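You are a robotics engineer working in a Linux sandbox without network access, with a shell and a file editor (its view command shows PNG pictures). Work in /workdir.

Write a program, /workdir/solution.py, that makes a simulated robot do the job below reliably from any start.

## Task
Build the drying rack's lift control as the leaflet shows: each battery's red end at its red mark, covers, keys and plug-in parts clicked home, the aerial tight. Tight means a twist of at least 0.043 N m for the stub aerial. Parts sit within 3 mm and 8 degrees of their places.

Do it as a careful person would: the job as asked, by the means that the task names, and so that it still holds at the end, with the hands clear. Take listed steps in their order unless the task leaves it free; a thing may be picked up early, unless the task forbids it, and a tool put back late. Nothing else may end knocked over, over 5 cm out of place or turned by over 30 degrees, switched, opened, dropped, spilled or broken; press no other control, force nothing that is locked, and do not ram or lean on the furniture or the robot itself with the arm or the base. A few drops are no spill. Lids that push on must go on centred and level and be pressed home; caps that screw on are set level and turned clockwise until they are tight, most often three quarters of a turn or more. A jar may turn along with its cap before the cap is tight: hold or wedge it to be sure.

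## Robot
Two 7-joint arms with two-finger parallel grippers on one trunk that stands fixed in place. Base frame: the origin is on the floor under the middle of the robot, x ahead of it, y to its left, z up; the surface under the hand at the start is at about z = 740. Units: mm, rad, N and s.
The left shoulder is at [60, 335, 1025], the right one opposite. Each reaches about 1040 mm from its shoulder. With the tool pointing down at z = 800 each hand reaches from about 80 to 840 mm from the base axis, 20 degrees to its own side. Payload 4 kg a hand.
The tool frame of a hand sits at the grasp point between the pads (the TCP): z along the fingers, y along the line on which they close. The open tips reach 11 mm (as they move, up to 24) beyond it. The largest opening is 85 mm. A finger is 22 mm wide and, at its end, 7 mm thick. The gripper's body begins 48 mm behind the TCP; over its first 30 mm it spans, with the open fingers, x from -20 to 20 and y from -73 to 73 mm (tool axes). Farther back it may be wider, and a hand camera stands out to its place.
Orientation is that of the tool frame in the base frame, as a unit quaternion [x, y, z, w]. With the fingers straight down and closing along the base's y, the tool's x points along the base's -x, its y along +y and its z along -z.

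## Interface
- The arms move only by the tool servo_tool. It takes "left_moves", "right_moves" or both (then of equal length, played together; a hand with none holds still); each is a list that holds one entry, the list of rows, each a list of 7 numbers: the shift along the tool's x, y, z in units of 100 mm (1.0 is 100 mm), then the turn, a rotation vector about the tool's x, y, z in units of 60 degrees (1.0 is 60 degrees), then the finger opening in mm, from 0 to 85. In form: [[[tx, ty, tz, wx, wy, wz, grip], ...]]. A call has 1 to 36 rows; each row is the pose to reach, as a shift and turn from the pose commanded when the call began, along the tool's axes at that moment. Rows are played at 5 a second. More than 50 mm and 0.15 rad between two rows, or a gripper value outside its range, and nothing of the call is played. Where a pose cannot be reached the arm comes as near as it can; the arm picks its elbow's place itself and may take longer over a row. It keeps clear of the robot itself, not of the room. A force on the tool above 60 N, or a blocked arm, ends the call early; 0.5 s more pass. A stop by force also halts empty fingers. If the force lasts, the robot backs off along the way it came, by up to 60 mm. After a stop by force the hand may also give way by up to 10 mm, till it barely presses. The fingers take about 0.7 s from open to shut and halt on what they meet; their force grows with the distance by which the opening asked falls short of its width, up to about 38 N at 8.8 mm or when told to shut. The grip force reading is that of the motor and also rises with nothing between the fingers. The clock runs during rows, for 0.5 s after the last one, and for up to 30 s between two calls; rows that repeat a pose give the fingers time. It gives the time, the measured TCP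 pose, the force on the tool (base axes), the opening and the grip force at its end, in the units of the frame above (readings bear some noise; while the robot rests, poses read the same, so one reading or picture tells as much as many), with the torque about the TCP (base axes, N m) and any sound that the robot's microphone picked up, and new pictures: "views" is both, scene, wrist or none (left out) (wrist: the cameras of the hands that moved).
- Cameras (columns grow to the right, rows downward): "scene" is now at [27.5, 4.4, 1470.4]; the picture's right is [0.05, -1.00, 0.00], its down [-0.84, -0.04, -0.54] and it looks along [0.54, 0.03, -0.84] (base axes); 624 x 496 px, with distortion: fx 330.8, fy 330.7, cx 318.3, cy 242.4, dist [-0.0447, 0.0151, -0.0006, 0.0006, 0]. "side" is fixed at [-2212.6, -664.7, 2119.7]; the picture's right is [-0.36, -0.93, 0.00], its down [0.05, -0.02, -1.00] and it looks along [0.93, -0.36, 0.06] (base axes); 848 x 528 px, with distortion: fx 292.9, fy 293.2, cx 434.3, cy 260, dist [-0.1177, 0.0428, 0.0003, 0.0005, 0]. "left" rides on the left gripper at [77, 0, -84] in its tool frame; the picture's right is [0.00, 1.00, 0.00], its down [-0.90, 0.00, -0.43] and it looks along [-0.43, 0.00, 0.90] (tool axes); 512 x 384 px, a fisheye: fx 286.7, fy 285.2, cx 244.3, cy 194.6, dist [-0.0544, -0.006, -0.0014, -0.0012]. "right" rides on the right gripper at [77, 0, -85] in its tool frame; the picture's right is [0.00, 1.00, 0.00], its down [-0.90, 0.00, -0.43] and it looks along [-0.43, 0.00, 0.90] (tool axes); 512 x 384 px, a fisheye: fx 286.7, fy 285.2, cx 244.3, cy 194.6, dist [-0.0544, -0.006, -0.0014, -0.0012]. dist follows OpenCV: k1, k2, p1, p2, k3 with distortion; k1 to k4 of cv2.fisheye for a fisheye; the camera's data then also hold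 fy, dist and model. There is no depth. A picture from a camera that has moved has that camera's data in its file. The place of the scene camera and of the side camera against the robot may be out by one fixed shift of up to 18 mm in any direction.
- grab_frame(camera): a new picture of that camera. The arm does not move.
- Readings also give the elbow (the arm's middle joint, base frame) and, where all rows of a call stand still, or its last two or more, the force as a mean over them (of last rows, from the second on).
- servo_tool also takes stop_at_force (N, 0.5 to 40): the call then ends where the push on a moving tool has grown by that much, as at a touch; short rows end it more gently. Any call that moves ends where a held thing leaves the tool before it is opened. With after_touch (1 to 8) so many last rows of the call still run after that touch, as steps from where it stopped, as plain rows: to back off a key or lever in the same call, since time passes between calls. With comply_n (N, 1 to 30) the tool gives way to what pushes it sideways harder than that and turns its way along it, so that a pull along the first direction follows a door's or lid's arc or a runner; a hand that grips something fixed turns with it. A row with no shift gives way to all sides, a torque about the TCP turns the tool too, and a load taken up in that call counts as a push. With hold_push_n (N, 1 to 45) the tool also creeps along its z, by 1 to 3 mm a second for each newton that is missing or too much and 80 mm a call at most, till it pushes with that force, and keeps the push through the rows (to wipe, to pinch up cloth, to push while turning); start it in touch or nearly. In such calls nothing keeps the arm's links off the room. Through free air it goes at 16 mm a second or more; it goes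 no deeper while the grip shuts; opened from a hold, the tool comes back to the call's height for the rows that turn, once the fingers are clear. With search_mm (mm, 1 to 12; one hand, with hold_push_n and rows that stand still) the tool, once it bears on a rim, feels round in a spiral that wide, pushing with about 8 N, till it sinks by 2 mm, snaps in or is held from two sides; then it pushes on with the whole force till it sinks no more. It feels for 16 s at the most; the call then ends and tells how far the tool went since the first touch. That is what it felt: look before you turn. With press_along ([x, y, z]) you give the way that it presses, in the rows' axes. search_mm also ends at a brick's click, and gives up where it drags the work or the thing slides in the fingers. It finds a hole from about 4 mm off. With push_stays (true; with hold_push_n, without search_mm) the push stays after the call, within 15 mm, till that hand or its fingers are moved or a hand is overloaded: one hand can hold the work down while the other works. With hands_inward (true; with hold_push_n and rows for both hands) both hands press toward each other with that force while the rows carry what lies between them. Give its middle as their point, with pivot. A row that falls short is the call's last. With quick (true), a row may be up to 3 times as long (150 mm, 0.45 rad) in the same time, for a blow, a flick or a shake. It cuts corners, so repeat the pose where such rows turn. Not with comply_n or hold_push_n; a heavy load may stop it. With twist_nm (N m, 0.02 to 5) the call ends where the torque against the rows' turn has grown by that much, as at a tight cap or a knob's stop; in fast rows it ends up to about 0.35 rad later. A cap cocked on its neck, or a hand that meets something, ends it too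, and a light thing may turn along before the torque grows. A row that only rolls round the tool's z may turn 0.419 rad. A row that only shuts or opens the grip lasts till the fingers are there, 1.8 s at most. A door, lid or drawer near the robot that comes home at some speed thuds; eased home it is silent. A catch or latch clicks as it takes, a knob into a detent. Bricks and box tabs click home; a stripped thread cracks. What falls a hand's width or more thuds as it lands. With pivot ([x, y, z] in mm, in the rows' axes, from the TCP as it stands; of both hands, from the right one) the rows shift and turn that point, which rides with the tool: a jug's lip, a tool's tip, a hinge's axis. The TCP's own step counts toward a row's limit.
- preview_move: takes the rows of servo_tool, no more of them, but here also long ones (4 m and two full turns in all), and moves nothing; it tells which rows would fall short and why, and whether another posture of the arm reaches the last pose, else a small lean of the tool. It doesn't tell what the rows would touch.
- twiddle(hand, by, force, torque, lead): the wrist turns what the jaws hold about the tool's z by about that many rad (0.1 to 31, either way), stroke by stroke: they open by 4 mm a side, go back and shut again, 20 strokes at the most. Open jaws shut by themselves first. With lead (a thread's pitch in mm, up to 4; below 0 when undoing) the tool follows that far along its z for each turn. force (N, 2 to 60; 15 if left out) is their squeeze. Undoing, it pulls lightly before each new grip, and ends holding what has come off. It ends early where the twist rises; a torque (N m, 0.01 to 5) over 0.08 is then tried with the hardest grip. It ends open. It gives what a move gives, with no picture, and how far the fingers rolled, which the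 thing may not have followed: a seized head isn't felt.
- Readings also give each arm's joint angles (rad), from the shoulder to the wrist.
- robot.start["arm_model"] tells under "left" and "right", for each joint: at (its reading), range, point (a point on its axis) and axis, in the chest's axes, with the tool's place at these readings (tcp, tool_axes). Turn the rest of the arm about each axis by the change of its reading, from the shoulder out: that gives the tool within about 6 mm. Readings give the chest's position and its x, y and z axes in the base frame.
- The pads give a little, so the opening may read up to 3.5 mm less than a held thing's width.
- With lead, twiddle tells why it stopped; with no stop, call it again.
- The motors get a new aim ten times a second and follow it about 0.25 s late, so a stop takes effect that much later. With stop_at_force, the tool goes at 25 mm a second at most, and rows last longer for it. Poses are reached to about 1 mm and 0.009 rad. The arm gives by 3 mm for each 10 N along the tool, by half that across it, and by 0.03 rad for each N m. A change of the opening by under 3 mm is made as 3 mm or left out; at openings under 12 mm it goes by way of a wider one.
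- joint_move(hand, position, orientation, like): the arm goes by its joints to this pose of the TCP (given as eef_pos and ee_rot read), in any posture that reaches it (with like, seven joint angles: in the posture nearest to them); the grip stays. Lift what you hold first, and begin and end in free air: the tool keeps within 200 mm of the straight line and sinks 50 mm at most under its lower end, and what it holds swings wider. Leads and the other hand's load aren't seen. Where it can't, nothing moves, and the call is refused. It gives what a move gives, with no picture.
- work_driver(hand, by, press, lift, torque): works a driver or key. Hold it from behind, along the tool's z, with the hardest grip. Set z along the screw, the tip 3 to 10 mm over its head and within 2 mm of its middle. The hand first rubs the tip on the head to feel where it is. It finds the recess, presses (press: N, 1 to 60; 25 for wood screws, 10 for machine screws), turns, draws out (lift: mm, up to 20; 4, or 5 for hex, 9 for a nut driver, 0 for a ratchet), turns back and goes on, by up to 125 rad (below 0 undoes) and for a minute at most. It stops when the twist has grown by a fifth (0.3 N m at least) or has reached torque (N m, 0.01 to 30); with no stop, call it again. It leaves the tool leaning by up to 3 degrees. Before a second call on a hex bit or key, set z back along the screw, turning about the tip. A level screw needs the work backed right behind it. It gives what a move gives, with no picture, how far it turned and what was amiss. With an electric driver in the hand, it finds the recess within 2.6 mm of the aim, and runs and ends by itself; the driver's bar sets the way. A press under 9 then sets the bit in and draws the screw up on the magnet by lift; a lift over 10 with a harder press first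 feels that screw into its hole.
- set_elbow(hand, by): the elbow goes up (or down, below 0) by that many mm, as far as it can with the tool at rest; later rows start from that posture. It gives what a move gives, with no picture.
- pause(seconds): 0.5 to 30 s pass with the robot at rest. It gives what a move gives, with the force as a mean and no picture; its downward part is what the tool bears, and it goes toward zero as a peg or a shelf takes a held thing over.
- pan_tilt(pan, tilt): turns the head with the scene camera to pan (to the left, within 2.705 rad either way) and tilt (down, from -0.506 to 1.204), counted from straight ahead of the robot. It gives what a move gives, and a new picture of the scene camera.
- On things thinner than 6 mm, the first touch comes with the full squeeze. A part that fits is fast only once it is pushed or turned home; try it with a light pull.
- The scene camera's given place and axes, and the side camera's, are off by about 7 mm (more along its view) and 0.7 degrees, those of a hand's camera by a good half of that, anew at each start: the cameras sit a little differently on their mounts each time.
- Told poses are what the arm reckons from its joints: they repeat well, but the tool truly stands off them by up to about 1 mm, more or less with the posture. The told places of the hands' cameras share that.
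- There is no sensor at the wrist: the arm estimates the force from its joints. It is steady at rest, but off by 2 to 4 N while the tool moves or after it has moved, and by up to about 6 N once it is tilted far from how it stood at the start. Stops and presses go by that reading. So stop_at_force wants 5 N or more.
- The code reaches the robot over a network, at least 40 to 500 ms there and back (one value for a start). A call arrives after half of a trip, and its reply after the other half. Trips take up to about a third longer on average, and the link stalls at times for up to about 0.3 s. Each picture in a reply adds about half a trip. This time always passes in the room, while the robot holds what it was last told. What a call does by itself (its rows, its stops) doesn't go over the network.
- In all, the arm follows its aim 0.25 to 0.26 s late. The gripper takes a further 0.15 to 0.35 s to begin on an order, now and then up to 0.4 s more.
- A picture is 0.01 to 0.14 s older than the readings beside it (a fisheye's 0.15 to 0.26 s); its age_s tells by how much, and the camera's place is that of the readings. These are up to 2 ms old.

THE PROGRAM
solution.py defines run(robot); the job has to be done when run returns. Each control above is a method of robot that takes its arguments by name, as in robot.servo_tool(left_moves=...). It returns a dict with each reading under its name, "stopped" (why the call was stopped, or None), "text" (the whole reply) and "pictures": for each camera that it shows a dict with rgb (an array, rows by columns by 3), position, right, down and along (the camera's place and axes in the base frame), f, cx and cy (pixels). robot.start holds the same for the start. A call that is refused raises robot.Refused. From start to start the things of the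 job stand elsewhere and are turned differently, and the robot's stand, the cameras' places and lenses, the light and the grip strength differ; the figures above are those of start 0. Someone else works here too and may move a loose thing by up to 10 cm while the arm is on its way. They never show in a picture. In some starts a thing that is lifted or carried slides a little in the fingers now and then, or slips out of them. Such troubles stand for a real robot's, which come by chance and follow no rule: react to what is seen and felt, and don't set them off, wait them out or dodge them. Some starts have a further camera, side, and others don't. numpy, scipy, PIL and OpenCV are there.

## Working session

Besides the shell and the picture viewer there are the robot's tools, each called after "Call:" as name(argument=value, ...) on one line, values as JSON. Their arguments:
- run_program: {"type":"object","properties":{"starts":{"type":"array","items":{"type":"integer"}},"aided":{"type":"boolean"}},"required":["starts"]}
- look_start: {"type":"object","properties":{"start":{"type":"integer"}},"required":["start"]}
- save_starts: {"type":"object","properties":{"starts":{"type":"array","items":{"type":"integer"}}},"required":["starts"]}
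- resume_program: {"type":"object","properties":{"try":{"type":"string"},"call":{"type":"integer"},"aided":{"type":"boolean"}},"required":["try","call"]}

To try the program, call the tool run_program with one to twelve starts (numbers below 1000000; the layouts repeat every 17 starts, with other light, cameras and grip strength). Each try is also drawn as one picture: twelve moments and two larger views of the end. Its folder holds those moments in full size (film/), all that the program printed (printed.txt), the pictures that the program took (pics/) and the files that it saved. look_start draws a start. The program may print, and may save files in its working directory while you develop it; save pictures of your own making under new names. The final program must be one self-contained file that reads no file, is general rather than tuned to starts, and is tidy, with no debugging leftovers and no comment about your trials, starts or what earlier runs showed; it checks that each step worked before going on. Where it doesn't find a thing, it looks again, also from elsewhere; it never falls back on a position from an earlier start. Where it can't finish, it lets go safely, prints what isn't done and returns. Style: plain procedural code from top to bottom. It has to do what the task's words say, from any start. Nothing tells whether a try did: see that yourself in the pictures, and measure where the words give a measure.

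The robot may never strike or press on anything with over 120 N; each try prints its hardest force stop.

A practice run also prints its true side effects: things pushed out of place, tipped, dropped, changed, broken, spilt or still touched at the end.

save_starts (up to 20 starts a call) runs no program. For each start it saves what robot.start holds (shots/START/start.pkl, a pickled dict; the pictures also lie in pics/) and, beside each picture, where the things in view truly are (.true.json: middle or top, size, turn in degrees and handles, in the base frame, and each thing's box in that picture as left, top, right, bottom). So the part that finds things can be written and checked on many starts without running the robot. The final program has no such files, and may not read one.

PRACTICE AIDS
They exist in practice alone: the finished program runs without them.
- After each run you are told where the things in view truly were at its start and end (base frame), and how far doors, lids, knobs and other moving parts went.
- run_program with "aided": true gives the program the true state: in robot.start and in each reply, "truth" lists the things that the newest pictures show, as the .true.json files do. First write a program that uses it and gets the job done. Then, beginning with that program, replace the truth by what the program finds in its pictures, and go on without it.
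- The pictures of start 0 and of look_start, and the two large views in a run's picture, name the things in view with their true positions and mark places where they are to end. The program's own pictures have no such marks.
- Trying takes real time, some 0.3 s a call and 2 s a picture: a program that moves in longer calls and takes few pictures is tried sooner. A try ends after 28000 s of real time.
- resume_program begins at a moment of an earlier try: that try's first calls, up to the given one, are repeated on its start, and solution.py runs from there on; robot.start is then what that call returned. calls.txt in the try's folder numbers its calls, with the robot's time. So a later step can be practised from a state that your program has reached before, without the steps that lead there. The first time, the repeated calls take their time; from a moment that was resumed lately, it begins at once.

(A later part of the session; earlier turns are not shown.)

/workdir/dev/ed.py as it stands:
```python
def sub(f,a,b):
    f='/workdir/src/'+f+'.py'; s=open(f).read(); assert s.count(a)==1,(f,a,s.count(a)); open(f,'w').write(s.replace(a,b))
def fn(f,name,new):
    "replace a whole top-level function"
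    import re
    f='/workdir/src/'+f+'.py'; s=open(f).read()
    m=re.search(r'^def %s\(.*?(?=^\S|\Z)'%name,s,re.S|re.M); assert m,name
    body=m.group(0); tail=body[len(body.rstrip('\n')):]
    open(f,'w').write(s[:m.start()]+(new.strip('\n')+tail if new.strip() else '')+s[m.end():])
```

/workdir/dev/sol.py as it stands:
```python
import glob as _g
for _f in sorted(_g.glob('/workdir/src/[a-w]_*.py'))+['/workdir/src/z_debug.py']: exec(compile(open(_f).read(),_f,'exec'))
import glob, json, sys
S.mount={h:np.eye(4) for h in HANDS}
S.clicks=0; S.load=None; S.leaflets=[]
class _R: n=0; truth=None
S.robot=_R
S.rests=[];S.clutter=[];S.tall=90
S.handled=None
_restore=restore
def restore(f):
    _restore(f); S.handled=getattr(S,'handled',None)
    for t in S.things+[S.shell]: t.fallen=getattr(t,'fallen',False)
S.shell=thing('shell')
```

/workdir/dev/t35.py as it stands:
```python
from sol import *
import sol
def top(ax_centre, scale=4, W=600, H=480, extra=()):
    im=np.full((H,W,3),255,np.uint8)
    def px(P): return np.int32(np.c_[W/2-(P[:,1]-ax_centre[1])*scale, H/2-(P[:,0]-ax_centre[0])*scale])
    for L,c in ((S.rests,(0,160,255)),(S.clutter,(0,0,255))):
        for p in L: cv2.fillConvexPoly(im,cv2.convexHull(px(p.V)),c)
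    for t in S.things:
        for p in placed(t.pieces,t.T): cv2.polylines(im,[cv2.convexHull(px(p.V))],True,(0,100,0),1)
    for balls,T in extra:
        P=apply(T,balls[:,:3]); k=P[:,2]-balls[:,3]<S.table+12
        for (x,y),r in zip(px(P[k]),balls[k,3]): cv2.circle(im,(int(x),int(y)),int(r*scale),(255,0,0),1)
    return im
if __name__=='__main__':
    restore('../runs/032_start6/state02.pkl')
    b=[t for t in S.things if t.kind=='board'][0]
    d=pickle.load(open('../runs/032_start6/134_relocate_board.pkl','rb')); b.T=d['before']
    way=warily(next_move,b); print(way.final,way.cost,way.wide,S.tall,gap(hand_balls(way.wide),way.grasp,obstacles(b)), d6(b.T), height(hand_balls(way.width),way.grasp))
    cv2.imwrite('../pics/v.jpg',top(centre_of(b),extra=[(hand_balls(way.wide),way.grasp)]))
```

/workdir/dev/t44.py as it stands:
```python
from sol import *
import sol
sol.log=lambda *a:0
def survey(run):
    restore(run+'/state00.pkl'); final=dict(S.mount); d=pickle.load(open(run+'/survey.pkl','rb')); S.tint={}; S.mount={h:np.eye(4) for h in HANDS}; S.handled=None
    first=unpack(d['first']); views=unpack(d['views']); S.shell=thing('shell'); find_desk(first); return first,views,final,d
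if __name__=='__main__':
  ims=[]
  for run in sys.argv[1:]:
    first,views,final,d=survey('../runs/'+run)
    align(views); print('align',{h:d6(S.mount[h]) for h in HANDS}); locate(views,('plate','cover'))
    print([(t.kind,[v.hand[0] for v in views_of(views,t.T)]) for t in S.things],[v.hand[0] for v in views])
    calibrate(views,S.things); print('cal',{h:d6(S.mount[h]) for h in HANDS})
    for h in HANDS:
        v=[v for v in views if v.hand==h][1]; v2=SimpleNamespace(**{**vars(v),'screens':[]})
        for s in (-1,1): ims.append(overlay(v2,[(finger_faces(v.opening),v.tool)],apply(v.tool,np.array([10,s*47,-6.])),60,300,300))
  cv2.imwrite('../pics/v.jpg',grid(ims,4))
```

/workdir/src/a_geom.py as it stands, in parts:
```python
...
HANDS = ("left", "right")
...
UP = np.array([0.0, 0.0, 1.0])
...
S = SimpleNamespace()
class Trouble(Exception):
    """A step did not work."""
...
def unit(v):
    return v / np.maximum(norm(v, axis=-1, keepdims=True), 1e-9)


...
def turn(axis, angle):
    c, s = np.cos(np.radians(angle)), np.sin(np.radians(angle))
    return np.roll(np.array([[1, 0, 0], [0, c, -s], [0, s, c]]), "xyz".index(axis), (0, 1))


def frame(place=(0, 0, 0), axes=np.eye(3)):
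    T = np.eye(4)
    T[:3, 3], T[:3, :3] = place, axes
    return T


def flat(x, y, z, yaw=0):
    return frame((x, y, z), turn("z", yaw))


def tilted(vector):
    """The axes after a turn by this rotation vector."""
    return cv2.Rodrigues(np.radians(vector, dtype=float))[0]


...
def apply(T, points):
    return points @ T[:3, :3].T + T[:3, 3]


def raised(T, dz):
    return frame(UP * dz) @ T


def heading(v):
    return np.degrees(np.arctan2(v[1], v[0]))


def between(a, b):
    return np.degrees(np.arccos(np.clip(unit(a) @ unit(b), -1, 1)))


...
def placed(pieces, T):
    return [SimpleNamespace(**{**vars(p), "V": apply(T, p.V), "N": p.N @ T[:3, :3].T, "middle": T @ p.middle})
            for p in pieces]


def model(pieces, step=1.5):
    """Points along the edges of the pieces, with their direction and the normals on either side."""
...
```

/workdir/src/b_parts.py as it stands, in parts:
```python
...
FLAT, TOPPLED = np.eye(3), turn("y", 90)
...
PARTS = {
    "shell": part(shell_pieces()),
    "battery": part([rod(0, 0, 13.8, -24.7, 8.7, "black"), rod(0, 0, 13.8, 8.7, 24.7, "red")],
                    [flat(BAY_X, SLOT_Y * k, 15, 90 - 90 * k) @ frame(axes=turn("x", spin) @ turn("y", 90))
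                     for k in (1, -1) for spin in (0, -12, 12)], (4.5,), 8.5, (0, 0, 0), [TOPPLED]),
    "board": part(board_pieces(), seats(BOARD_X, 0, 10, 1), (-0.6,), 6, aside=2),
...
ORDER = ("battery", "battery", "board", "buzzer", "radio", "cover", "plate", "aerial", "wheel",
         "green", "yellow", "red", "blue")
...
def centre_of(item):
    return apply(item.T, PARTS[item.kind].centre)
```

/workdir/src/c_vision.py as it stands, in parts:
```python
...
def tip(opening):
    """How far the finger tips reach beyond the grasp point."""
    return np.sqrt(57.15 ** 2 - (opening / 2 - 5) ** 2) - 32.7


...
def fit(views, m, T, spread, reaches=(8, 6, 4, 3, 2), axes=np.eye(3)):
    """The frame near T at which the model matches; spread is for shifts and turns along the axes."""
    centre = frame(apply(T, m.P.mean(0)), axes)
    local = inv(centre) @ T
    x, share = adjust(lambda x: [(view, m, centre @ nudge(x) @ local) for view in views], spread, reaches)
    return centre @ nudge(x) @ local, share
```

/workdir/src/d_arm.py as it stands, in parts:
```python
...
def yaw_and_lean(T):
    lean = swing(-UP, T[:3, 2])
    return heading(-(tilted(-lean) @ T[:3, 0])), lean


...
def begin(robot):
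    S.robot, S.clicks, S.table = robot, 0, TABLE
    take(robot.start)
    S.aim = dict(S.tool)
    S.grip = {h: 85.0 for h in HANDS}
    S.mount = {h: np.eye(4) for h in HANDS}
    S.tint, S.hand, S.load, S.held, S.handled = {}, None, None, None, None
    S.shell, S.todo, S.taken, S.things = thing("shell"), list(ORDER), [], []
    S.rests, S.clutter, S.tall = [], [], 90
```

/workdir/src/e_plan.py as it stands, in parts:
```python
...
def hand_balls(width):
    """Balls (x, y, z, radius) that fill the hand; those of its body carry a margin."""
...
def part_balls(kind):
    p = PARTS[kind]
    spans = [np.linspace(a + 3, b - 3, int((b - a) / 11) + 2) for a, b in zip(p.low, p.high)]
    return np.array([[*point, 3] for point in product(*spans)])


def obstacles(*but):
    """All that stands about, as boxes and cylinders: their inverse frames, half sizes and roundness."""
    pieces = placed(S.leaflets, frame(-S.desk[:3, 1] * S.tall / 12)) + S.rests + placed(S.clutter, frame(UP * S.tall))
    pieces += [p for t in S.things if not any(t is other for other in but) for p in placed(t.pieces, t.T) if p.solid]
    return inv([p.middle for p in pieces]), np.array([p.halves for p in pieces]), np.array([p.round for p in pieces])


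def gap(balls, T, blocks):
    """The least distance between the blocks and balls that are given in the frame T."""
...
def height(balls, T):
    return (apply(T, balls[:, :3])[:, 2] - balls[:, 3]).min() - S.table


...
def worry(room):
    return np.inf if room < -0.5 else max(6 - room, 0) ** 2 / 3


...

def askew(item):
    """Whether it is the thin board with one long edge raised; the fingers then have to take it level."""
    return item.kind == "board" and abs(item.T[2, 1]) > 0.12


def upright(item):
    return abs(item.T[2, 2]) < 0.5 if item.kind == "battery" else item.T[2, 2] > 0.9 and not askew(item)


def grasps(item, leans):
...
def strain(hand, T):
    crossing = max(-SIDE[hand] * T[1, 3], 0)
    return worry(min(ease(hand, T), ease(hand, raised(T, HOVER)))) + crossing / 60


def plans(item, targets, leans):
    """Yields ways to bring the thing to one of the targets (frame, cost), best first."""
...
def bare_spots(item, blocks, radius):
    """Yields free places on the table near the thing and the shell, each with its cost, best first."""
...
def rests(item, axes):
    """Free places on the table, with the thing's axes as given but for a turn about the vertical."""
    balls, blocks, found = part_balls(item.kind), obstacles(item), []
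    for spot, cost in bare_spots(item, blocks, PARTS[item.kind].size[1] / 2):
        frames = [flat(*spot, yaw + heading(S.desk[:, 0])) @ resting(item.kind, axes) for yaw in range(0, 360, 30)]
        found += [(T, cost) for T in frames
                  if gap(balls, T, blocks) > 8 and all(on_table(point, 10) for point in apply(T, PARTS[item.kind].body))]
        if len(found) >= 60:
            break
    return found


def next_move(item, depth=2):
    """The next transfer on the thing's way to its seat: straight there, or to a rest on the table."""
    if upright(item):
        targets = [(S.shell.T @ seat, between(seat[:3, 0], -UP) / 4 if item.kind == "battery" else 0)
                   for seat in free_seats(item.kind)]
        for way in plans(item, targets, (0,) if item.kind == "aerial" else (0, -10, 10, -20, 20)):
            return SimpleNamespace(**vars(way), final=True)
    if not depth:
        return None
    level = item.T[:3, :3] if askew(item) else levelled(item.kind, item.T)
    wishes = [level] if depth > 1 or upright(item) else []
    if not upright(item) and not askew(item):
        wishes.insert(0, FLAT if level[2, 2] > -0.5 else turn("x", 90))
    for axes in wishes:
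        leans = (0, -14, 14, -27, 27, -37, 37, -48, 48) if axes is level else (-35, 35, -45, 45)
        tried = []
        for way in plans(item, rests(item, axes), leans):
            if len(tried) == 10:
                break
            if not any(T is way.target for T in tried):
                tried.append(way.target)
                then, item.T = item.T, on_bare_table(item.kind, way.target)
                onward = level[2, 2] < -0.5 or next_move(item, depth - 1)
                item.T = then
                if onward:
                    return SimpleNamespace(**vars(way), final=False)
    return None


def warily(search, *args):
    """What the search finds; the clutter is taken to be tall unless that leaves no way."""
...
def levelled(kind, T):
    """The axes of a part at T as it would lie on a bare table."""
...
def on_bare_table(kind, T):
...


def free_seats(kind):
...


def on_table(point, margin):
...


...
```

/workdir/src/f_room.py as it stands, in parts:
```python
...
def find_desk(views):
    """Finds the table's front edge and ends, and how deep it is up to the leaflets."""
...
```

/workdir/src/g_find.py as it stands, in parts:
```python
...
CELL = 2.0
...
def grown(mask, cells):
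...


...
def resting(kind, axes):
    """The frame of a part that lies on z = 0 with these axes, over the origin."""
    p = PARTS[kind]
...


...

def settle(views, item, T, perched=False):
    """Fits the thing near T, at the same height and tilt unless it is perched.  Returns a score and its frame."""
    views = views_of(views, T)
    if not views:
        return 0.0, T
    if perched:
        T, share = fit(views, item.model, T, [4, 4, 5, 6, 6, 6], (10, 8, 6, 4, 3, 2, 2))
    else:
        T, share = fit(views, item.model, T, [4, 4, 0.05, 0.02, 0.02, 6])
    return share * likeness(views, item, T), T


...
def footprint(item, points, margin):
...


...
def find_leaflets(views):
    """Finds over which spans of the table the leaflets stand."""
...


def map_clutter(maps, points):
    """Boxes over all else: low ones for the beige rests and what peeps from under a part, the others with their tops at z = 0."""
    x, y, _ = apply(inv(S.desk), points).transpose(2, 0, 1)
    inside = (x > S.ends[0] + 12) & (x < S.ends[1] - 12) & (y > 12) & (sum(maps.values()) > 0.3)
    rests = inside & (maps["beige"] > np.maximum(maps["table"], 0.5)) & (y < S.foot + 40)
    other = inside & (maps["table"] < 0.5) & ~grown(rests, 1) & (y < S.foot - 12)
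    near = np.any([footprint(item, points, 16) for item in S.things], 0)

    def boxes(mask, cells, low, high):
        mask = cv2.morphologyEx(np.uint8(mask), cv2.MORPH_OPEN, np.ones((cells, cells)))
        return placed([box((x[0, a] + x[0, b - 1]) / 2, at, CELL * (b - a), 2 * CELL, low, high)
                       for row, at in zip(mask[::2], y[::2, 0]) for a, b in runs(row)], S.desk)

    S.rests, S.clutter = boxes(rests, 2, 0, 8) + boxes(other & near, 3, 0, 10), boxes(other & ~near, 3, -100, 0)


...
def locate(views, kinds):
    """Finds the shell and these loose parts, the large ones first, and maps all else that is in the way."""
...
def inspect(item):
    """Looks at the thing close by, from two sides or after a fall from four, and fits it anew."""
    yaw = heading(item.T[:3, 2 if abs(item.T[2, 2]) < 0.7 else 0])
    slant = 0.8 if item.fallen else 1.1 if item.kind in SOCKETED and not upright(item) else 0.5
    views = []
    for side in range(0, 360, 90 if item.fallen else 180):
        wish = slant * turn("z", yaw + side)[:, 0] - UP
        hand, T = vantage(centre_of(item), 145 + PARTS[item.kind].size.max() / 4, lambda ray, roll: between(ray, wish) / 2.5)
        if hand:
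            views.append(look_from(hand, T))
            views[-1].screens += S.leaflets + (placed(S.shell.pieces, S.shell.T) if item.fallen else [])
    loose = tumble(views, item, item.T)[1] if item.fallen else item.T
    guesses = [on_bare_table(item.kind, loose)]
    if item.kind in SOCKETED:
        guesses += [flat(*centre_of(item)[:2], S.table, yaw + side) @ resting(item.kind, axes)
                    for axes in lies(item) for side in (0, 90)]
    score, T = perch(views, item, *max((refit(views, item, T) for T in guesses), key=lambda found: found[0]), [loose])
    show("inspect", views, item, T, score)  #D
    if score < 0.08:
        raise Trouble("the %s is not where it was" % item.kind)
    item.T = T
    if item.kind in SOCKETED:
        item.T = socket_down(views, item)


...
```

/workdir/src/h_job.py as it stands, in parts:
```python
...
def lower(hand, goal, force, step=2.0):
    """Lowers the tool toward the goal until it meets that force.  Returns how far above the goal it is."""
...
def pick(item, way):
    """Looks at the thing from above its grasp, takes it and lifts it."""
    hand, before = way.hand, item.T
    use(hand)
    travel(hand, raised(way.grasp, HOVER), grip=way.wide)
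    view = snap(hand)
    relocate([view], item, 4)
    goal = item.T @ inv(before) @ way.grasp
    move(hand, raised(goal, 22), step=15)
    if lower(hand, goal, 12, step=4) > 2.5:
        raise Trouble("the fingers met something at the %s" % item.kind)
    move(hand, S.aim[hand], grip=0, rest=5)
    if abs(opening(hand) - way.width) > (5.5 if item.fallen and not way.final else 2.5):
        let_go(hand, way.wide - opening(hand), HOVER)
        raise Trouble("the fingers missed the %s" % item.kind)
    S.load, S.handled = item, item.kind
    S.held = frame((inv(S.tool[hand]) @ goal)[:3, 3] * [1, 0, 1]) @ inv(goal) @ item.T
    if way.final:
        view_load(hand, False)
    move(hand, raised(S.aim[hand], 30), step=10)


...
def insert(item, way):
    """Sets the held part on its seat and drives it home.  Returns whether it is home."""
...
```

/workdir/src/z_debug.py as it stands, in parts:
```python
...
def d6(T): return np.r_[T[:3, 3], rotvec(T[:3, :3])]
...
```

View /workdir/pics/v.jpg

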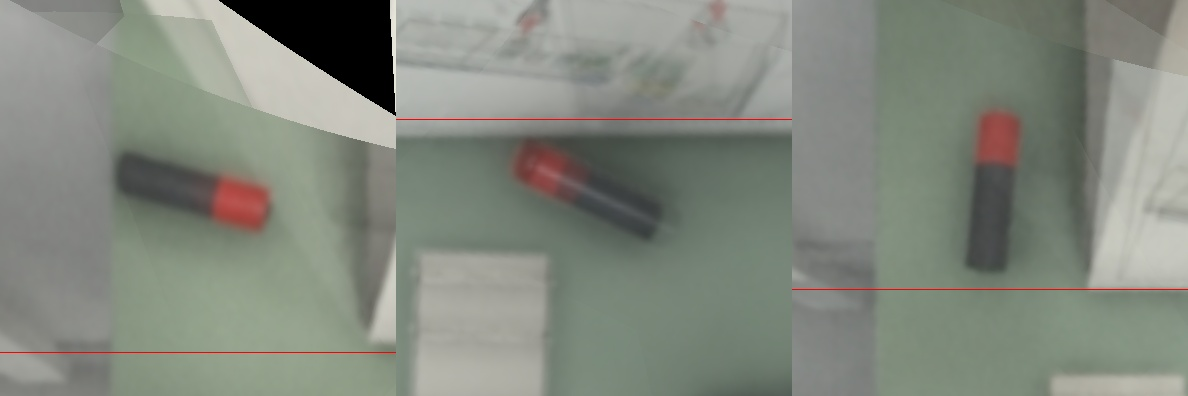

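```bash
cd /workdir/dev; export OMP_NUM_THREADS=1 OPENBLAS_NUM_THREADS=1; python3 - <<'E'
from ed import *
fn('e_plan','askew','''
def askew(item):
    """Whether it is the thin board with one long edge raised; the fingers then have to take it nearly level."""
    return item.kind == "board" and abs(item.T[2, 1]) > 0.12


def perched(item):
    return centre_of(item)[2] > apply(on_bare_table(item.kind, item.T), PARTS[item.kind].centre)[2] + 2
''')
fn('e_plan','grasps','''
def holds(item):
    """Ways to close the fingers on the thing: up, the closing line, width, tip heights, the least bite and a cost."""
    p, axes = PARTS[item.kind], item.T[:3, :3]
    k = np.argmax(np.abs(axes[2]))
    up, axis = axes[:, k] * np.sign(axes[2, k]), axes[:, 2 if p.round else 0]
    if p.round and k == 2:
        return [(up, axes @ turn("z", a)[:, 0], p.size[0], p.lows, 2.3, 0) for a in range(0, 360, 30)]
    if not p.round and not askew(item):
        return [(up, s * axes[:, j], p.size[j], p.lows, 2.3, 0)
                for j in range(3) for s in (-1, 1) if j != k and p.size[j] < 72]
    level = unit(UP - axis * axis[2])
    ups, ends = [level, unit(level + up)] if askew(item) else [level], []
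    if item.kind == "battery":
        ups += [tilted(cant * axis) @ level for cant in (-14, 14)]
        ends = [(level, s * axis, 50, (1.0,), 7.5, 12) for s in (-1, 1)]
    return ends + [(up, s * np.cross(up, axis), p.size[1], p.lows, 2.3, 4 * (up is not level))
                   for up in ups for s in (-1, 1)]


def grasps(item, leans):
    """Ways to take the thing: tool frame, width and cost; those that have failed before cost more."""
    p, centre = PARTS[item.kind], centre_of(item)
    body = apply(item.T, p.body) - centre
    for up, y, width, lows, bite, cost in holds(item):
        along = np.cross(y, up)
        long, high, under = np.ptp(body @ along), np.ptp(body @ up), centre + up * (body @ up).min()
        for lean, low, shift in product(leans, lows, (0, -6, 6, -12, 12, -18, 18, -25, 25, -34, 34)):
            z = -tilted(y * lean) @ up
            across = z - up * (z @ up)
            if (abs(shift) > max(long / 2.7, 6) or low > max(high - 8.5, lows[0])
                    or (long < 25 and low + 9 * norm(across) - shift * along @ across > high - bite)):
                continue
            knuckle = under + up * (low + 3.4 + 7.6 * norm(across)) - 3.4 * across + shift * along
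            G = frame(knuckle - z * (tip(width) - 3.4), np.c_[np.cross(y, z), y, z])
            failures = sum(norm(G[:3, 3] - place) < 5 for place in S.failed)
            yield G, width, (cost + abs(lean) / min(p.size[2], 6) + abs(shift) * max(12 / long, 0.25)
                             + low / 8 + width / 10 + 2 * failures ** 2)
''')
sub('e_plan','''        for way in plans(item, targets, (0,) if item.kind == "aerial" else (0, -10, 10, -20, 20)):
            return SimpleNamespace(**vars(way), final=True)
''','''        for way in plans(item, targets, (0,) if item.kind == "aerial" else (0, -10, 10, -20, 20)):
            if item.kind != "battery" or way.width < 20:
                return SimpleNamespace(**vars(way), final=True)
''')
sub('d_arm','S.rests, S.clutter, S.tall = [], [], 90','S.rests, S.clutter, S.tall, S.failed = [], [], 90, []')
sub('h_job','''    if lower(hand, goal, 12, step=4) > 2.5:
        raise Trouble("the fingers met something at the %s" % item.kind)
''','''    S.failed.append(goal[:3, 3])
    deeper = 1.5 * perched(item)
    if lower(hand, raised(goal, -deeper), 12, step=4) > 2.5 + deeper:
        raise Trouble("the fingers met something at the %s" % item.kind)
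''')
sub('h_job','''    S.load, S.handled = item, item.kind
''','''    S.failed.pop()
    S.load, S.handled = item, item.kind
''')
sub('g_find','''    near = np.any([footprint(item, points, 16) for item in S.things], 0)
''','''    near = np.any([footprint(item, points, 16) for item in S.things], 0)
    for item in S.things:
        rests |= footprint(item, points, 0) & perched(item)
''')
sub('g_find','''"""Boxes over all else: low ones for the beige rests and what peeps from under a part, the others with their tops at z = 0."""''',
'''"""Boxes over all else: low ones for the beige rests and what may lie under a part, the others with their tops at z = 0."""''')
sub('g_find','''def settle(views, item, T, perched=False):
    """Fits the thing near T, at the same height and tilt unless it is perched.  Returns a score and its frame."""''','''def settle(views, item, T, free=False):
    """Fits the thing near T, at the same height and tilt unless these are free.  Returns a score and its frame."""''')
sub('g_find','''    if perched:
        T, share = fit(views, item.model, T, [4, 4, 5, 6, 6, 6], (10, 8, 6, 4, 3, 2, 2))
''','''    if free:
        T, share = fit(views, item.model, T, [4, 4, 5, 6, 6, 6], (10, 8, 6, 4, 3, 2, 2))
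        T = raised(T, max(S.table - 0.5 - apply(T, item.model.P)[:, 2].min(), 0))
''')
sub('g_find','''    """Looks at the thing close by, from two sides or after a fall from four, and fits it anew."""''','''    """Looks at the thing close by, from two sides or from four if it may lie on something, and fits it anew."""''')
sub('g_find','range(0, 360, 90 if item.fallen else 180)','range(0, 360, 90 if item.fallen or item.kind in ("battery", "board") else 180)')
E
cat >> sol.py <<'E'
S.failed=[]
E
sed -i 's/_restore(f); S.handled=/_restore(f); S.failed=[]; S.handled=/' sol.py
cat > t48.py <<'E'
# plan batteries and board from recorded surveys
from t44 import *
def cant(G): return np.degrees(np.arcsin(abs(G[2,1])))
for run in sys.argv[1:]:
    first,views,final,d=survey(run); S.mount=final; find_desk(first+views); find_leaflets(views); S.failed=[]; locate(views,ORDER); out=[]; S.hand='left'; S.taken=[]
    for kind in ORDER[:3]:
        item=[t for t in S.things if t.kind==kind][0]; o=[]; t0=time.time(); pc='P' if perched(item) else ''
        for k in range(4):
            try: way=warily(next_move,item)
            except Trouble: o.append('NONE'); way=None; break
            sh=(inv(way.grasp)@np.r_[centre_of(item),1])
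            o.append('%s%.0f/l%.0f/c%.0f/w%.0f'%(way.hand[0],way.cost,norm(yaw_and_lean(way.grasp)[1]),cant(way.grasp),way.width)+('' if S.tall==90 else 'T%d'%S.tall))
            if way.final: o[-1]+='>c%.0f'%cant(way.release); break
            item.T=on_bare_table(kind,way.target)
        out.append(kind[:3]+pc+' '+','.join(o)+' %.0fs'%(time.time()-t0))
        seat=inv(S.shell.T)@way.target if way else free_seats(kind)[0]
        S.things.remove(item); seat=min(free_seats(kind),key=lambda q:norm(q-seat)); S.taken.append((kind,seat[1,3])); S.shell.pieces=S.shell.pieces+placed(item.pieces,seat)
    print(int(run.split('t')[-1])%17,' | '.join(out),flush=True)
E
(python3 t48.py ../runs/036_start{38,39,41,42,44,45,46,47} ../runs/035* > /tmp/a.txt 2>&1 &) ; python3 t48.py ../runs/036_start{48,49,50} ../runs/034* ../runs/032_start{4,5,6} ../runs/029_start{1,2,3} ../runs/028_start0; sleep 15; cat /tmp/a.txt
```

```text
14 bat l2/l0/c0/w14>c0 0s | batP l20/l11/c0/w14>c13 0s | boaP l14/l2/c2/w49>c0 0s
15 bat l19/l14/c14/w14>c26 0s | batP r18/l8/c0/w14>c7 0s | boaP l13/l1/c1/w49>c0 0s
16 bat l2/l0/c0/w14>c0 0s | batP l17/l2/c0/w14>c8 0s | boa l12/l0/c0/w49>c0 0s
9 batP l10/l1/c0/w14>c1 0s | batP l13/l13/c0/w14>c3 0s | boaP l13/l6/c2/w49>c0 0s
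4 batP l19/l11/c0/w14>c3 0s | batP r22/l1/c0/w14>c12 0s | boaP l12/l5/c5/w49>c0 0s
5 bat l3/l0/c0/w14>c0 0s | batP l20/l7/c0/w14>c3 0s | boaP l13/l5/c0/w49>c0 0s
6 bat l2/l0/c0/w14>c0 0s | batP l16/l9/c0/w14>c1 0s | boaP l23/l5/c4/w49>c0 0s
1 bat l4/l0/c0/w14>c0 0s | bat l10/l0/c0/w14>c0 0s | boa l12/l0/c0/w49>c0 0s
2 bat l4/l10/c0/w14>c0 0s | bat l10/l0/c0/w14>c12 0s | boa r13/l0/c0/w49>c0 0s
3 batP l6/l0/c0/w14>c2 0s | batP l15/l1/c0/w14>c4 0s | boaP l12/l0/c0/w49,l12/l0/c0/w49>c0 1s
0 bat l6/l0/c0/w14>c0 0s | bat l11/l0/c0/w14>c0 0s | boa l12/l0/c0/w49>c0 0s
4 batP l15/l13/c0/w14>c7 0s | batP r19/l1/c0/w14>c8 0s | boaP l12/l5/c5/w49>c0 0s
5 bat l3/l0/c0/w14>c0 0s | batP l12/l2/c0/w14>c6 0s | boaP l14/l5/c0/w49>c0 0s
7 bat l2/l0/c0/w14>c0 0s | batP l18/l2/c0/w14>c2 0s | boaP r36/l16/c7/w49,r22/l10/c0/w49>c0 1s
8 bat l8/l20/c0/w14>c0 0s | bat l15/l20/c0/w14>c0 0s | boaP r13/l6/c1/w49>c0 0s
10 bat l3/l0/c0/w14>c0 0s | batP l12/l7/c0/w14>c4 0s | boaP l19/l10/c0/w49>c0 0s
11 bat l2/l0/c0/w14>c0 0s | bat l32/l37/c0/w14,r11/l0/c0/w14>c0 1s | boaP r26/l0/c0/w49,r13/l0/c0/w49>c0 1s
12 bat l2/l0/c0/w14>c0 0s | bat l21/l24/c14/w14>c14 0s | boaP l16/l7/c5/w49>c0 0s
13 bat l2/l0/c0/w14>c0 0s | bat l13/l14/c14/w14>c14 0s | boaP l16/l5/c1/w49>c0 0s
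10 bat l3/l0/c0/w14>c0 0s | batP l17/l8/c0/w14>c9 0s | boaP l19/l10/c0/w49>c0 0s
11 bat l2/l0/c0/w14>c0 0s | bat l31/l37/c0/w14,r11/l0/c0/w14>c0 1s | boaP r27/l0/c0/w49,r13/l0/c0/w49>c0 1s
13 bat l2/l0/c0/w14>c0 0s | bat l13/l14/c14/w14>c14 0s | boaP l15/l5/c0/w49>c0 0s
7 bat l2/l0/c0/w14>c0 0s | bat l21/l0/c0/w50,l11/l0/c0/w14>c0 1s | boaP r37/l16/c7/w49,r23/l10/c0/w49>c0 1s
```

```bash
cd /workdir/dev; export OMP_NUM_THREADS=1 OPENBLAS_NUM_THREADS=1; cat > t49.py <<'E'
from t44 import *
from t35 import top
def cant(G): return np.degrees(np.arcsin(abs(G[2,1])))
first,views,final,d=survey('../runs/036_start41'); S.mount=final; find_desk(first+views); find_leaflets(views); S.failed=[]; locate(views,ORDER); S.hand='left'; S.taken=[]
b=[t for t in S.things if t.kind=='board'][0]; S.things=[t for t in S.things if t.kind!='battery']; blocks=obstacles(b); print(d6(b.T)); R=[]
for G,w,c in grasps(b,(0,-14,14)):
    sh=(G[:3,3]-centre_of(b))@b.T[:3,0]
    R.append((c+min(worry(gap(hand_balls(w+s),G,blocks)+1)+(12-s)/2 for s in (6,12)),c,sh,norm(yaw_and_lean(G)[1]),cant(G),height(hand_balls(w),G),*[gap(hand_balls(w+s),G,blocks) for s in (6,12)],*[strain(h,G) for h in HANDS]))
for r in sorted(R)[:14]: print(np.round(r,1))
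way=warily(next_move,b); print(way.cost,d6(way.target),way.hand)
im=top(centre_of(b),W=700,H=600,scale=1.6,extra=[(hand_balls(way.wide),way.grasp),(hand_balls(way.wide),way.release)])
cv2.imwrite('../pics/v.jpg',im)
E
python3 t49.py
```

```text
[390.39 119.26 747.    -6.78 -17.64 132.21]
[11.7  8.8 -0.   7.5  7.5 -0.5  0.6  2.1  0.   2. ]
[11.7  8.8 -0.   7.5  7.5 -0.5  0.6  2.1  inf  2. ]
[13.1 10.3  6.   7.5  7.5 -0.4  0.8  2.1  0.   2.5]
[13.1 10.3  6.   7.5  7.5 -0.4  0.8  2.1  inf  2.5]
[13.3 10.3 -6.   7.5  7.5 -0.6  0.5  2.   0.   1.9]
[13.3 10.3 -6.   7.5  7.5 -0.6  0.5  2.   inf  1.9]
[14.4 11.8 12.   7.5  7.5 -0.4  0.9  2.2  0.   3.3]
[14.4 11.8 12.   7.5  7.5 -0.4  0.9  2.2  inf  3.3]
[ 14.9  11.8 -12.    7.5   7.5  -0.6   0.4   1.9   0.    1.8]
[ 14.9  11.8 -12.    7.5   7.5  -0.6   0.4   1.9   inf   1.8]
[15.8 13.3 18.   7.5  7.5 -0.3  0.9  2.3  0.   4.3]
[15.8 13.3 18.   7.5  7.5 -0.3  0.9  2.3  inf  4.3]
[16.2 13.5  5.1 15.3  7.5 -0.3  0.9  2.2  inf 12.1]
[16.2 13.5  5.1 15.3  7.5 -0.3  0.9  2.2  inf 12.1]
36.01457918355618 [785.6  -94.32 746.97 -14.47  -4.28  27.97] right
```

View /workdir/pics/v.jpg

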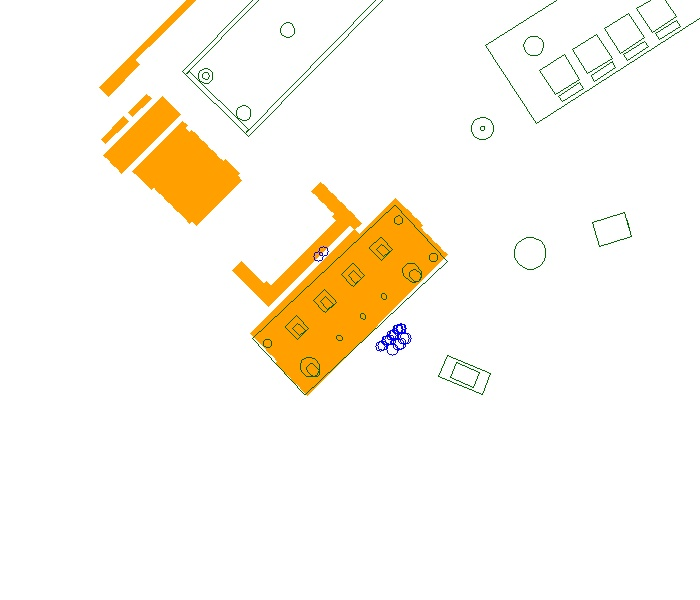

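```bash
cd /workdir/dev; export OMP_NUM_THREADS=1 OPENBLAS_NUM_THREADS=1; python3 - <<'E'
from ed import *
sub('g_find','''    for item in S.things:
        rests |= footprint(item, points, 0) & perched(item)
''','''    for item in filter(perched, S.things):
        rests |= ~grown(~footprint(item, points, 0), 8 / CELL)
''')
E
python3 t49.py | tail -1; cat >> t49.py <<'E'
for T,c in rests(b,b.T[:3,:3])[:12]: print(d6(T)[:2],'%.0f'%heading(T[:,0]),'%.1f'%c)
im=top(np.array([520,60]),W=900,H=700,scale=1.3,extra=[(hand_balls(way.wide),way.grasp),(hand_balls(way.wide),way.release)])
P=apply(S.desk,np.array([[S.ends[0],0,0],[S.ends[1],0,0],[S.ends[1],S.foot,0],[S.ends[0],S.foot,0]]))
cv2.polylines(im,[np.int32(np.c_[450-(P[:,1]-60)*1.3,350-(P[:,0]-520)*1.3])],True,(0,0,0)); cv2.imwrite('../pics/v.jpg',im)
E
python3 t49.py | tail -12
```

```text
27.514990086838807 [474.61  75.53 746.97 -13.31  -8.15  57.79] left
[16.2 13.5  5.1 15.3  7.5 -0.3  0.9  2.2  inf 12.1]
27.514990086838807 [474.61  75.53 746.97 -13.31  -8.15  57.79] left
[488.08 -51.76] -62 11.6
[474.61  75.53] 58 13.1
[785.2  -93.66] -152 16.6
[785.06 -93.8 ] -122 16.6
[785.6  -94.32] 28 16.6
[ 715.02 -277.64] 118 20.2
[ 714.88 -277.5 ] 148 20.2
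[ 714.36 -278.03] -62 20.2
[ 714.5  -278.17] -32 20.2
[ 785.74 -122.46] 58 25.5
```

View /workdir/pics/v.jpg

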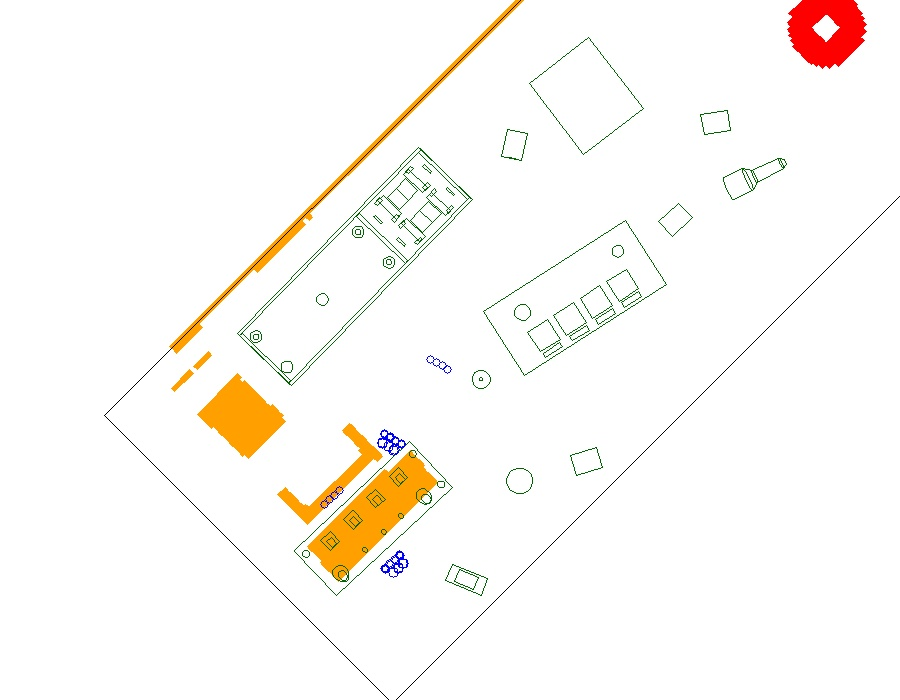

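```bash
cd /workdir/dev; export OMP_NUM_THREADS=1 OPENBLAS_NUM_THREADS=1; python3 - <<'E'
from ed import *
sub('e_plan','''    for spot, cost in bare_spots(item, blocks, PARTS[item.kind].size[1] / 2):
        frames = [flat(*spot, yaw + heading(S.desk[:, 0])) @ resting(item.kind, axes) for yaw in range(0, 360, 30)]
        found += [(T, cost) for T in frames
                  if gap(balls, T, blocks) > 8 and all(on_table(point, 10) for point in apply(T, PARTS[item.kind].body))]
''','''    for spot, cost in bare_spots(item, blocks, p.size[1] / 2):
        frames = [flat(*spot, yaw) @ resting(item.kind, axes) for yaw in range(0, 360, 10 if p.size.max() > 60 else 30)]
        found += [(T, cost) for T in frames
                  if gap(balls, T, blocks) > 8 and all(on_table(point, 10) for point in apply(T, p.body))]
''')
sub('e_plan','balls, blocks, found = part_balls(item.kind), obstacles(item), []','p, balls, blocks, found = PARTS[item.kind], part_balls(item.kind), obstacles(item), []')
E
(python3 t48.py ../runs/036_start{41,45} ../runs/029_start3 > /tmp/a.txt 2>&1; python3 t18.py 0 18 19 3 21 5 23 24 >> /tmp/a.txt 2>&1 &) ; python3 t18.py 25 26 27 28 12 30 31 32 33 | cut -c1-260; sleep 10; cat /tmp/a.txt
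```

```text
25 8 bat l6/8 | bat l17/20 | boa r13/5 | buz r7/10 | radio MISSING | cov r9/10 | pla r7/0 | aer l26/54,l2/0,sw180 | whe r5/10 | gre r4/0,r12/35,r5/0 | yel l27/45,r6/0 | red r17/35,r6/0 | blu r14/35,r4/0
26 9 bat l9/2 | bat l15/12 | boa l12/6 | buz l6/10 | rad l12/20 | cov l30/20 | pla l8/10 | aer r19/44,l3/0,sw180 | whe l7/20 | gre r12/35,l5/0 | yel l6/14,l15/35,l4/0 | red l6/0,l22/35,l6/0 | blu r7/0,l14/35,l4/0
27 10 bat l4/0 | bat l14/8 | boa l19/10 | buz l3/0 | rad l8/10 | cov l9/10 | pla l7/0 | aer r5/9,r11/44,l3/0,sw140 | whe l8/20 | gre l3/0,l17/35,l4/0 | yel l17/35,l4/0 | red l9/27,l39/35,l6/0 2s | blu r12/35,l5/0
28 11 bat l3/0 | bat l27/32,l10/0 | boa l8/0,r13/0 | buz r2/0 | rad r7/10 | cov r7/0 | pla r7/0 | aer r16/44,r2/0,sw180 | whe r2/0 | gre r16/46,r4/0 | yel r6/14,l23/35,r5/0 | red r16/35,r6/0 | blu r28/35,r4/0
12 12 bat l3/0 | bat l29/24 | boa l16/7 | buz l9/10 | rad l11/20 | cov r12/20 | pla r10/20 | aer l18/44,l2/0,sw180 | whe r6/10 | gre r3/0,r10/35,l5/0 2s | yel r11/35,r6/10 | red l29/45,l6/0 | blu r5/0,r10/35,r7/10
30 13 bat l4/0 | bat l13/14 | boa l12/5 | buz l4/10 | rad l8/1 | cov l8/10 | pla l7/0 | aer l34/44,l2/0,sw180 | whe l3/0 | gre r7/14,r11/35,l5/0 | yel l48/35,l4/0 | red r5/0,r10/35,l7/0 2s | blu r11/37T45,r18/35,l5/0
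31 14 bat l3/0 | bat l13/27 | boa l21/2 | buz l4/10 | radio MISSING | cov r12/10 | pla r7/0 | aer r3/9,r12/44,r3/0,sw180 | whe r2/0 | gre r3/0,r13/35,r5/0 | yel r6/14,r12/35,r4/0 | red r12/35,r6/0 | blu l4/0,r16/45,r4/0
32 15 bat l10/12 | bat r57/17 | boa l13/1 | buz l2/0 | rad l8/10 | cov r11/10 | pla r8/0 | aer r4/9,r15/44,l3/0,sw180 | whe r7/10 | gre r4/0,r15/35,l6/0 | yel r5/0,r12/35,l5/0 | red r5/0,l19/35,l6/0 | blu l31/35,l4/0
33 16 bat l3/0 | bat l18/1 | boa l12/0 | buz l3/0 | rad l14/10 | cov r12/10 | pla r7/0 | aer r4/9,r12/44,r3/0,sw180 | whe r3/0 | gre r12/35,r5/0 | yel r12/35,r4/0 | red l5/0,r14/35,r6/0 | blu r11/35,r5/0
7 bat l2/l0/c0/w14>c0 0s | batP l18/l2/c0/w14>c2 0s | boaP l26/l7/c7/w49,l15/l0/c0/w49>c0 1s
11 bat l2/l0/c0/w14>c0 0s | bat l32/l37/c0/w14,l10/l0/c0/w14>c0 1s | boaP r24/l0/c0/w49,r19/l0/c0/w49>c0 1s
3 batP l6/l0/c0/w14>c2 0s | batP l15/l1/c0/w14>c4 0s | boaP l7/l0/c0/w49,l12/l0/c0/w49>c0 1s
0 0 bat l3/0 | bat l15/10 | boa l12/0 | buz l3/0 | rad r9/10 | cov r11/10 | pla r7/0 | aer r3/9,r11/44,l4/0,sw140 | whe r3/0 | gre l43/35,l5/0 | yel r12/35,r4/0 | red r6/14,r11/35,r6/0 | blu r11/35,r5/0
18 1 bat l5/0 | bat l11/10 | boa l12/0 | buz l2/0 | rad l7/10 | cov r9/0 | pla r7/0 | aer r6/5,r12/44,r3/0,sw180 | whe l5/0 | gre r20/35,r5/0 | yel r3/0,r12/35,r4/0 | red r3/0,r11/35,r6/0 | blu r12/14,l23/35,l5/0
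19 2 bat l3/0 | bat l11/10 | boa r13/0 | buz l5/0 | rad l8/10 | cov r9/0 | pla r7/0 | aer r4/9,r25/44,r2/0,sw180 | whe r2/0 | gre r5/14,r15/45,r4/0 | yel r3/0,r19/35,r4/0 | red r22/37,r15/45,r6/0 | blu r4/0,r17/35,r4/0
3 3 bat l8/1 | bat l7/0 | boa l7/0,l12/0 | buzzer MISSING | rad l8/10 | cov r9/0 | pla r7/0 | aer r4/9,r27/44,l3/0,sw179 | whe l4/0 | gre r6/0,r21/35,l5/0 | yel r4/0,r16/45,r4/0 | red r17/35,r6/0 | blu l7/14,r26/35,r6/0
21 4 bat l10/2 | bat l20/12 | boa l12/5 | buz l4/0 | rad l8/0 | cov r15/20 | pla r7/0 | aer r4/9,r11/44,r3/0,sw100 | whe r2/0 | gre r4/0,r11/35,r4/0 | yel r4/0,r11/35,r4/0 | red r16/35,r6/0 | blu r12/35,r4/0
5 5 bat l4/0 | bat l19/8 | boa l12/4 | buz r4/0 | rad l10/0 | cov r8/0 | pla r7/0 | aer r3/9,r20/44,r2/0,sw180 | whe r3/0 | gre r14/45,r4/0 | yel r23/35,r4/0 | red r14/35,r6/0 | blu r3/0,r14/35,r4/0
23 6 bat l3/0 | bat l13/2 | boa l20/5 | buz l3/0 | rad l7/10 | cov l9/10 | pla l7/0 | aer r5/9,r11/44,l3/0,sw180 | whe l3/0 | gre r12/35,r5/0 | yel r4/0,r10/35,r4/0 | red r4/0,l24/45,l6/0 | blu r4/0,r10/35,r5/0 2s
24 7 bat l3/0 | bat l20/11 | boa l19/8,l12/0 | buz l2/0 | rad l7/10 | cov l10/10 | pla r10/0 | aer r39/44,l3/0,sw160 | whe l2/0 | gre l3/0,r12/35,l6/0 | yel r14/35,l6/0 | red r15/35,l7/0 | blu r18/35,l6/0
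```

```bash
cd /workdir/dev; export OMP_NUM_THREADS=1 OPENBLAS_NUM_THREADS=1; python3 - <<'E'
from ed import *
sub('e_plan','''            if (abs(shift) > max(long / 2.7, 6) or low > max(high - 8.5, lows[0])
''','''            if (abs(shift) > (long / 2.7 if long > 25 else 6 * (abs(lean) < 30)) or low > max(high - 8.5, lows[0])
''')
fn('e_plan','next_move','''
def transfers(item, depth):
    """Yields the best way straight to a seat, to a rest on the table where the thing stands up, and to one where it lies as now."""
    if upright(item):
        targets = [(S.shell.T @ seat, between(seat[:3, 0], -UP) / 4 if item.kind == "battery" else 0)
                   for seat in free_seats(item.kind)]
        ways = plans(item, targets, (0,) if item.kind == "aerial" else (0, -10, 10, -20, 20))
        for way in islice((way for way in ways if item.kind != "battery" or way.width < 20), 1):
            yield SimpleNamespace(**vars(way), final=True, total=way.cost)
    level = item.T[:3, :3] if askew(item) else levelled(item.kind, item.T)
    wishes = [level] if depth > 1 or upright(item) else []
    if not upright(item) and not askew(item):
        wishes.insert(0, FLAT if level[2, 2] > -0.5 else turn("x", 90))
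    for axes in wishes if depth else ():
        leans = (0, -14, 14, -27, 27, -37, 37, -48, 48) if axes is level else (-35, 35, -45, 45)
        tried = []
        for way in plans(item, rests(item, axes), leans):
            if not any(T is way.target for T in tried):
                tried.append(way.target)
                then, item.T = item.T, on_bare_table(item.kind, way.target)
                onward = way if level[2, 2] < -0.5 else next_move(item, depth - 1)
                item.T = then
                if onward:
                    yield SimpleNamespace(**vars(way), final=False, total=way.cost + 5 + vars(onward).get("total", 0))
                if onward or len(tried) == 10:
                    break


def next_move(item, depth=2):
    """The next transfer on the thing's way to its seat; an awkward one is weighed against the others."""
    found = []
    for way in transfers(item, depth):
        found.append(way)
        if way.cost < 25:
            break
    return min(found, key=lambda way: way.total, default=None)
''')
E
(python3 t48.py ../runs/036_start{41,45,46,49} > /tmp/a.txt 2>&1; python3 t18.py 0 18 19 3 21 5 23 24 >> /tmp/a.txt 2>&1 &) ; python3 t18.py 25 26 27 28 12 30 31 32 33 | cut -c1-260; sleep 20; cat /tmp/a.txt
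```

```text
25 8 bat l6/8 | bat l17/20 | boa r13/5 | buz r7/10 | radio MISSING | cov r9/10 | pla r7/0 | aer l26/54,l2/0,sw180 | whe r5/10 | gre r4/0,r13/35,r5/0 | yel l29/45,r6/0 | red r17/35,r6/0 | blu r14/35,r4/0
26 9 bat l9/2 | bat l15/12 | boa l12/6 | buz l6/10 | rad l12/20 | cov l30/20 | pla l8/10 | aer r19/44,l3/0,sw180 | whe l7/20 | gre r12/35,l5/0 | yel l6/14,l13/35,l4/0 | red l6/0,l13/35,l6/0 | blu r7/0,l14/35,l4/0
27 10 bat l4/0 | bat l14/8 | boa l19/10 | buz l3/0 | rad l8/10 | cov l9/10 | pla l7/0 | aer r5/9,r11/44,l3/0,sw140 | whe l8/20 | gre l3/0,l17/35,l4/0 | yel l17/35,l4/0 | red l9/27,r22/35,l7/0 | blu r12/35,l5/0
28 11 bat l3/0 | bat l27/32,l10/0 | boa l8/0,r13/0 | buz r2/0 | rad r7/10 | cov r7/0 | pla r7/0 | aer r16/44,r2/0,sw180 | whe r2/0 | gre r16/46,r4/0 | yel r6/14,r15/35,r4/0 | red r16/35,r6/0 | blu r28/35,r4/0
12 12 bat l3/0 | bat l29/24 | boa l16/7 | buz l9/10 | rad l11/20 | cov r12/20 | pla r10/20 | aer l18/44,l2/0,sw180 | whe r6/10 | gre r3/0,r10/35,l5/0 | yel r11/35,r6/10 | red r4/0,r10/35,l7/0 2s | blu r5/0,r10/35,r7/10
30 13 bat l4/0 | bat l13/14 | boa l12/5 | buz l4/10 | rad l8/1 | cov l8/10 | pla l7/0 | aer r5/9,r11/44,l3/0,sw179 | whe l3/0 | gre r7/14,r15/35,l5/0 | yel l3/0,l20/35,l4/0 | red r5/0,r10/35,l7/0 | blu r11/37T45,r18/35,l5/0
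31 14 bat l3/0 | bat l13/27 | boa l21/2 | buz l4/10 | radio MISSING | cov r12/10 | pla r7/0 | aer r3/9,r19/44,r3/0,sw180 | whe r2/0 | gre r3/0,r12/35,r5/0 | yel r6/14,r12/35,r4/0 | red r12/35,r6/0 | blu l4/0,l16/45,l5/0
32 15 bat l10/12 | bat l10/14,l11/10 | boa l12/1 | buz l2/0 | rad l8/10 | cov r11/10 | pla r8/0 | aer r4/9,r11/44,l3/0,sw180 | whe r7/10 | gre r4/0,r15/35,l6/0 | yel r5/0,r11/35,l5/0 | red r5/0,r11/35,l7/0 | blu l31/35,l4/0
33 16 bat l3/0 | bat l18/1 | boa l12/0 | buz l3/0 | rad l14/10 | cov r12/10 | pla r7/0 | aer r4/9,r12/44,l3/0,sw180 | whe r4/0 | gre r12/35,r5/0 | yel r12/35,r4/0 | red l5/0,r14/35,r6/0 | blu r11/35,r5/0
7 bat l2/l0/c0/w14>c0 0s | batP l18/l2/c0/w14>c2 0s | boaP l26/l7/c7/w49,l15/l0/c0/w49>c0 1s
11 bat l2/l0/c0/w14>c0 0s | bat l32/l37/c0/w14,l10/l0/c0/w14>c0 1s | boaP r24/l0/c0/w49,r19/l0/c0/w49>c0 1s
12 bat l2/l0/c0/w14>c0 0s | bat l21/l24/c14/w14>c14 0s | boaP l16/l7/c5/w49>c0 0s
15 bat l19/l14/c14/w14>c26 0s | batP r18/l8/c0/w14>c7 0s | boaP l13/l1/c1/w49>c0 0s
0 0 bat l3/0 | bat l15/10 | boa l12/0 | buz l3/0 | rad r9/10 | cov r11/10 | pla r7/0 | aer r3/9,r11/44,l4/0,sw140 | whe r3/0 | gre l4/0,l28/35,l5/0 3s | yel r12/35,r4/0 | red r6/14,r19/35,r6/0 | blu r11/35,r5/0
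18 1 bat l5/0 | bat l11/10 | boa l12/0 | buz l2/0 | rad l7/10 | cov r9/0 | pla r7/0 | aer r6/5,r18/44,r3/0,sw180 | whe l5/0 | gre r20/35,r5/0 | yel r3/0,r12/35,r4/0 | red r3/0,l22/35,l6/0 | blu r13/14,r11/35,r5/0
19 2 bat l3/0 | bat l11/10 | boa r13/0 | buz l5/0 | rad l8/10 | cov r9/0 | pla r7/0 | aer r4/9,r17/44,r2/0,sw180 | whe r2/0 | gre r5/14,r15/45,r4/0 | yel r3/0,r16/45,r4/0 | red r27/37,r15/45,r6/0 | blu r4/0,r14/45,r4/0
3 3 bat l8/1 | bat l7/0 | boa l7/0,l12/0 | buzzer MISSING | rad l8/10 | cov r9/0 | pla r7/0 | aer r4/9,r24/44,l3/0,sw179 | whe l4/0 | gre r6/0,r21/35,l5/0 | yel r4/0,r17/35,r5/0 | red r17/35,r6/0 | blu l7/14,l3/0,l16/45,l5/0 3s
21 4 bat l10/2 | bat l20/12 | boa l12/5 | buz l4/0 | rad l8/0 | cov r15/20 | pla r7/0 | aer r4/9,r11/44,r3/0,sw100 | whe r2/0 | gre r4/0,r11/35,r4/0 | yel r4/0,r11/35,r4/0 | red r16/35,r6/0 | blu r12/35,r4/0
5 5 bat l4/0 | bat l19/8 | boa l12/4 | buz r4/0 | rad l10/0 | cov r8/0 | pla r7/0 | aer r3/9,r20/44,r2/0,sw180 | whe r3/0 | gre r14/45,r4/0 | yel r23/35,r4/0 | red r14/35,r6/0 | blu r3/0,r13/35,r4/0
23 6 bat l3/0 | bat l13/2 | boa l20/5 | buz l3/0 | rad l7/10 | cov l9/10 | pla l7/0 | aer r5/9,r11/44,l3/0,sw180 | whe l3/0 | gre r12/35,r5/0 | yel r4/0,r10/35,r4/0 | red r4/0,r11/35,r6/0 | blu r3/0,r10/35,r5/0
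24 7 bat l3/0 | bat l20/11 | boa l19/8,l12/0 | buz l2/0 | rad l7/10 | cov l10/10 | pla r10/0 | aer r4/9,r13/44,l3/0,sw160 | whe l2/0 | gre l3/0,l13/45,l5/0 | yel r14/35,l6/0 | red r15/35,l7/0 | blu r18/35,l6/0
```

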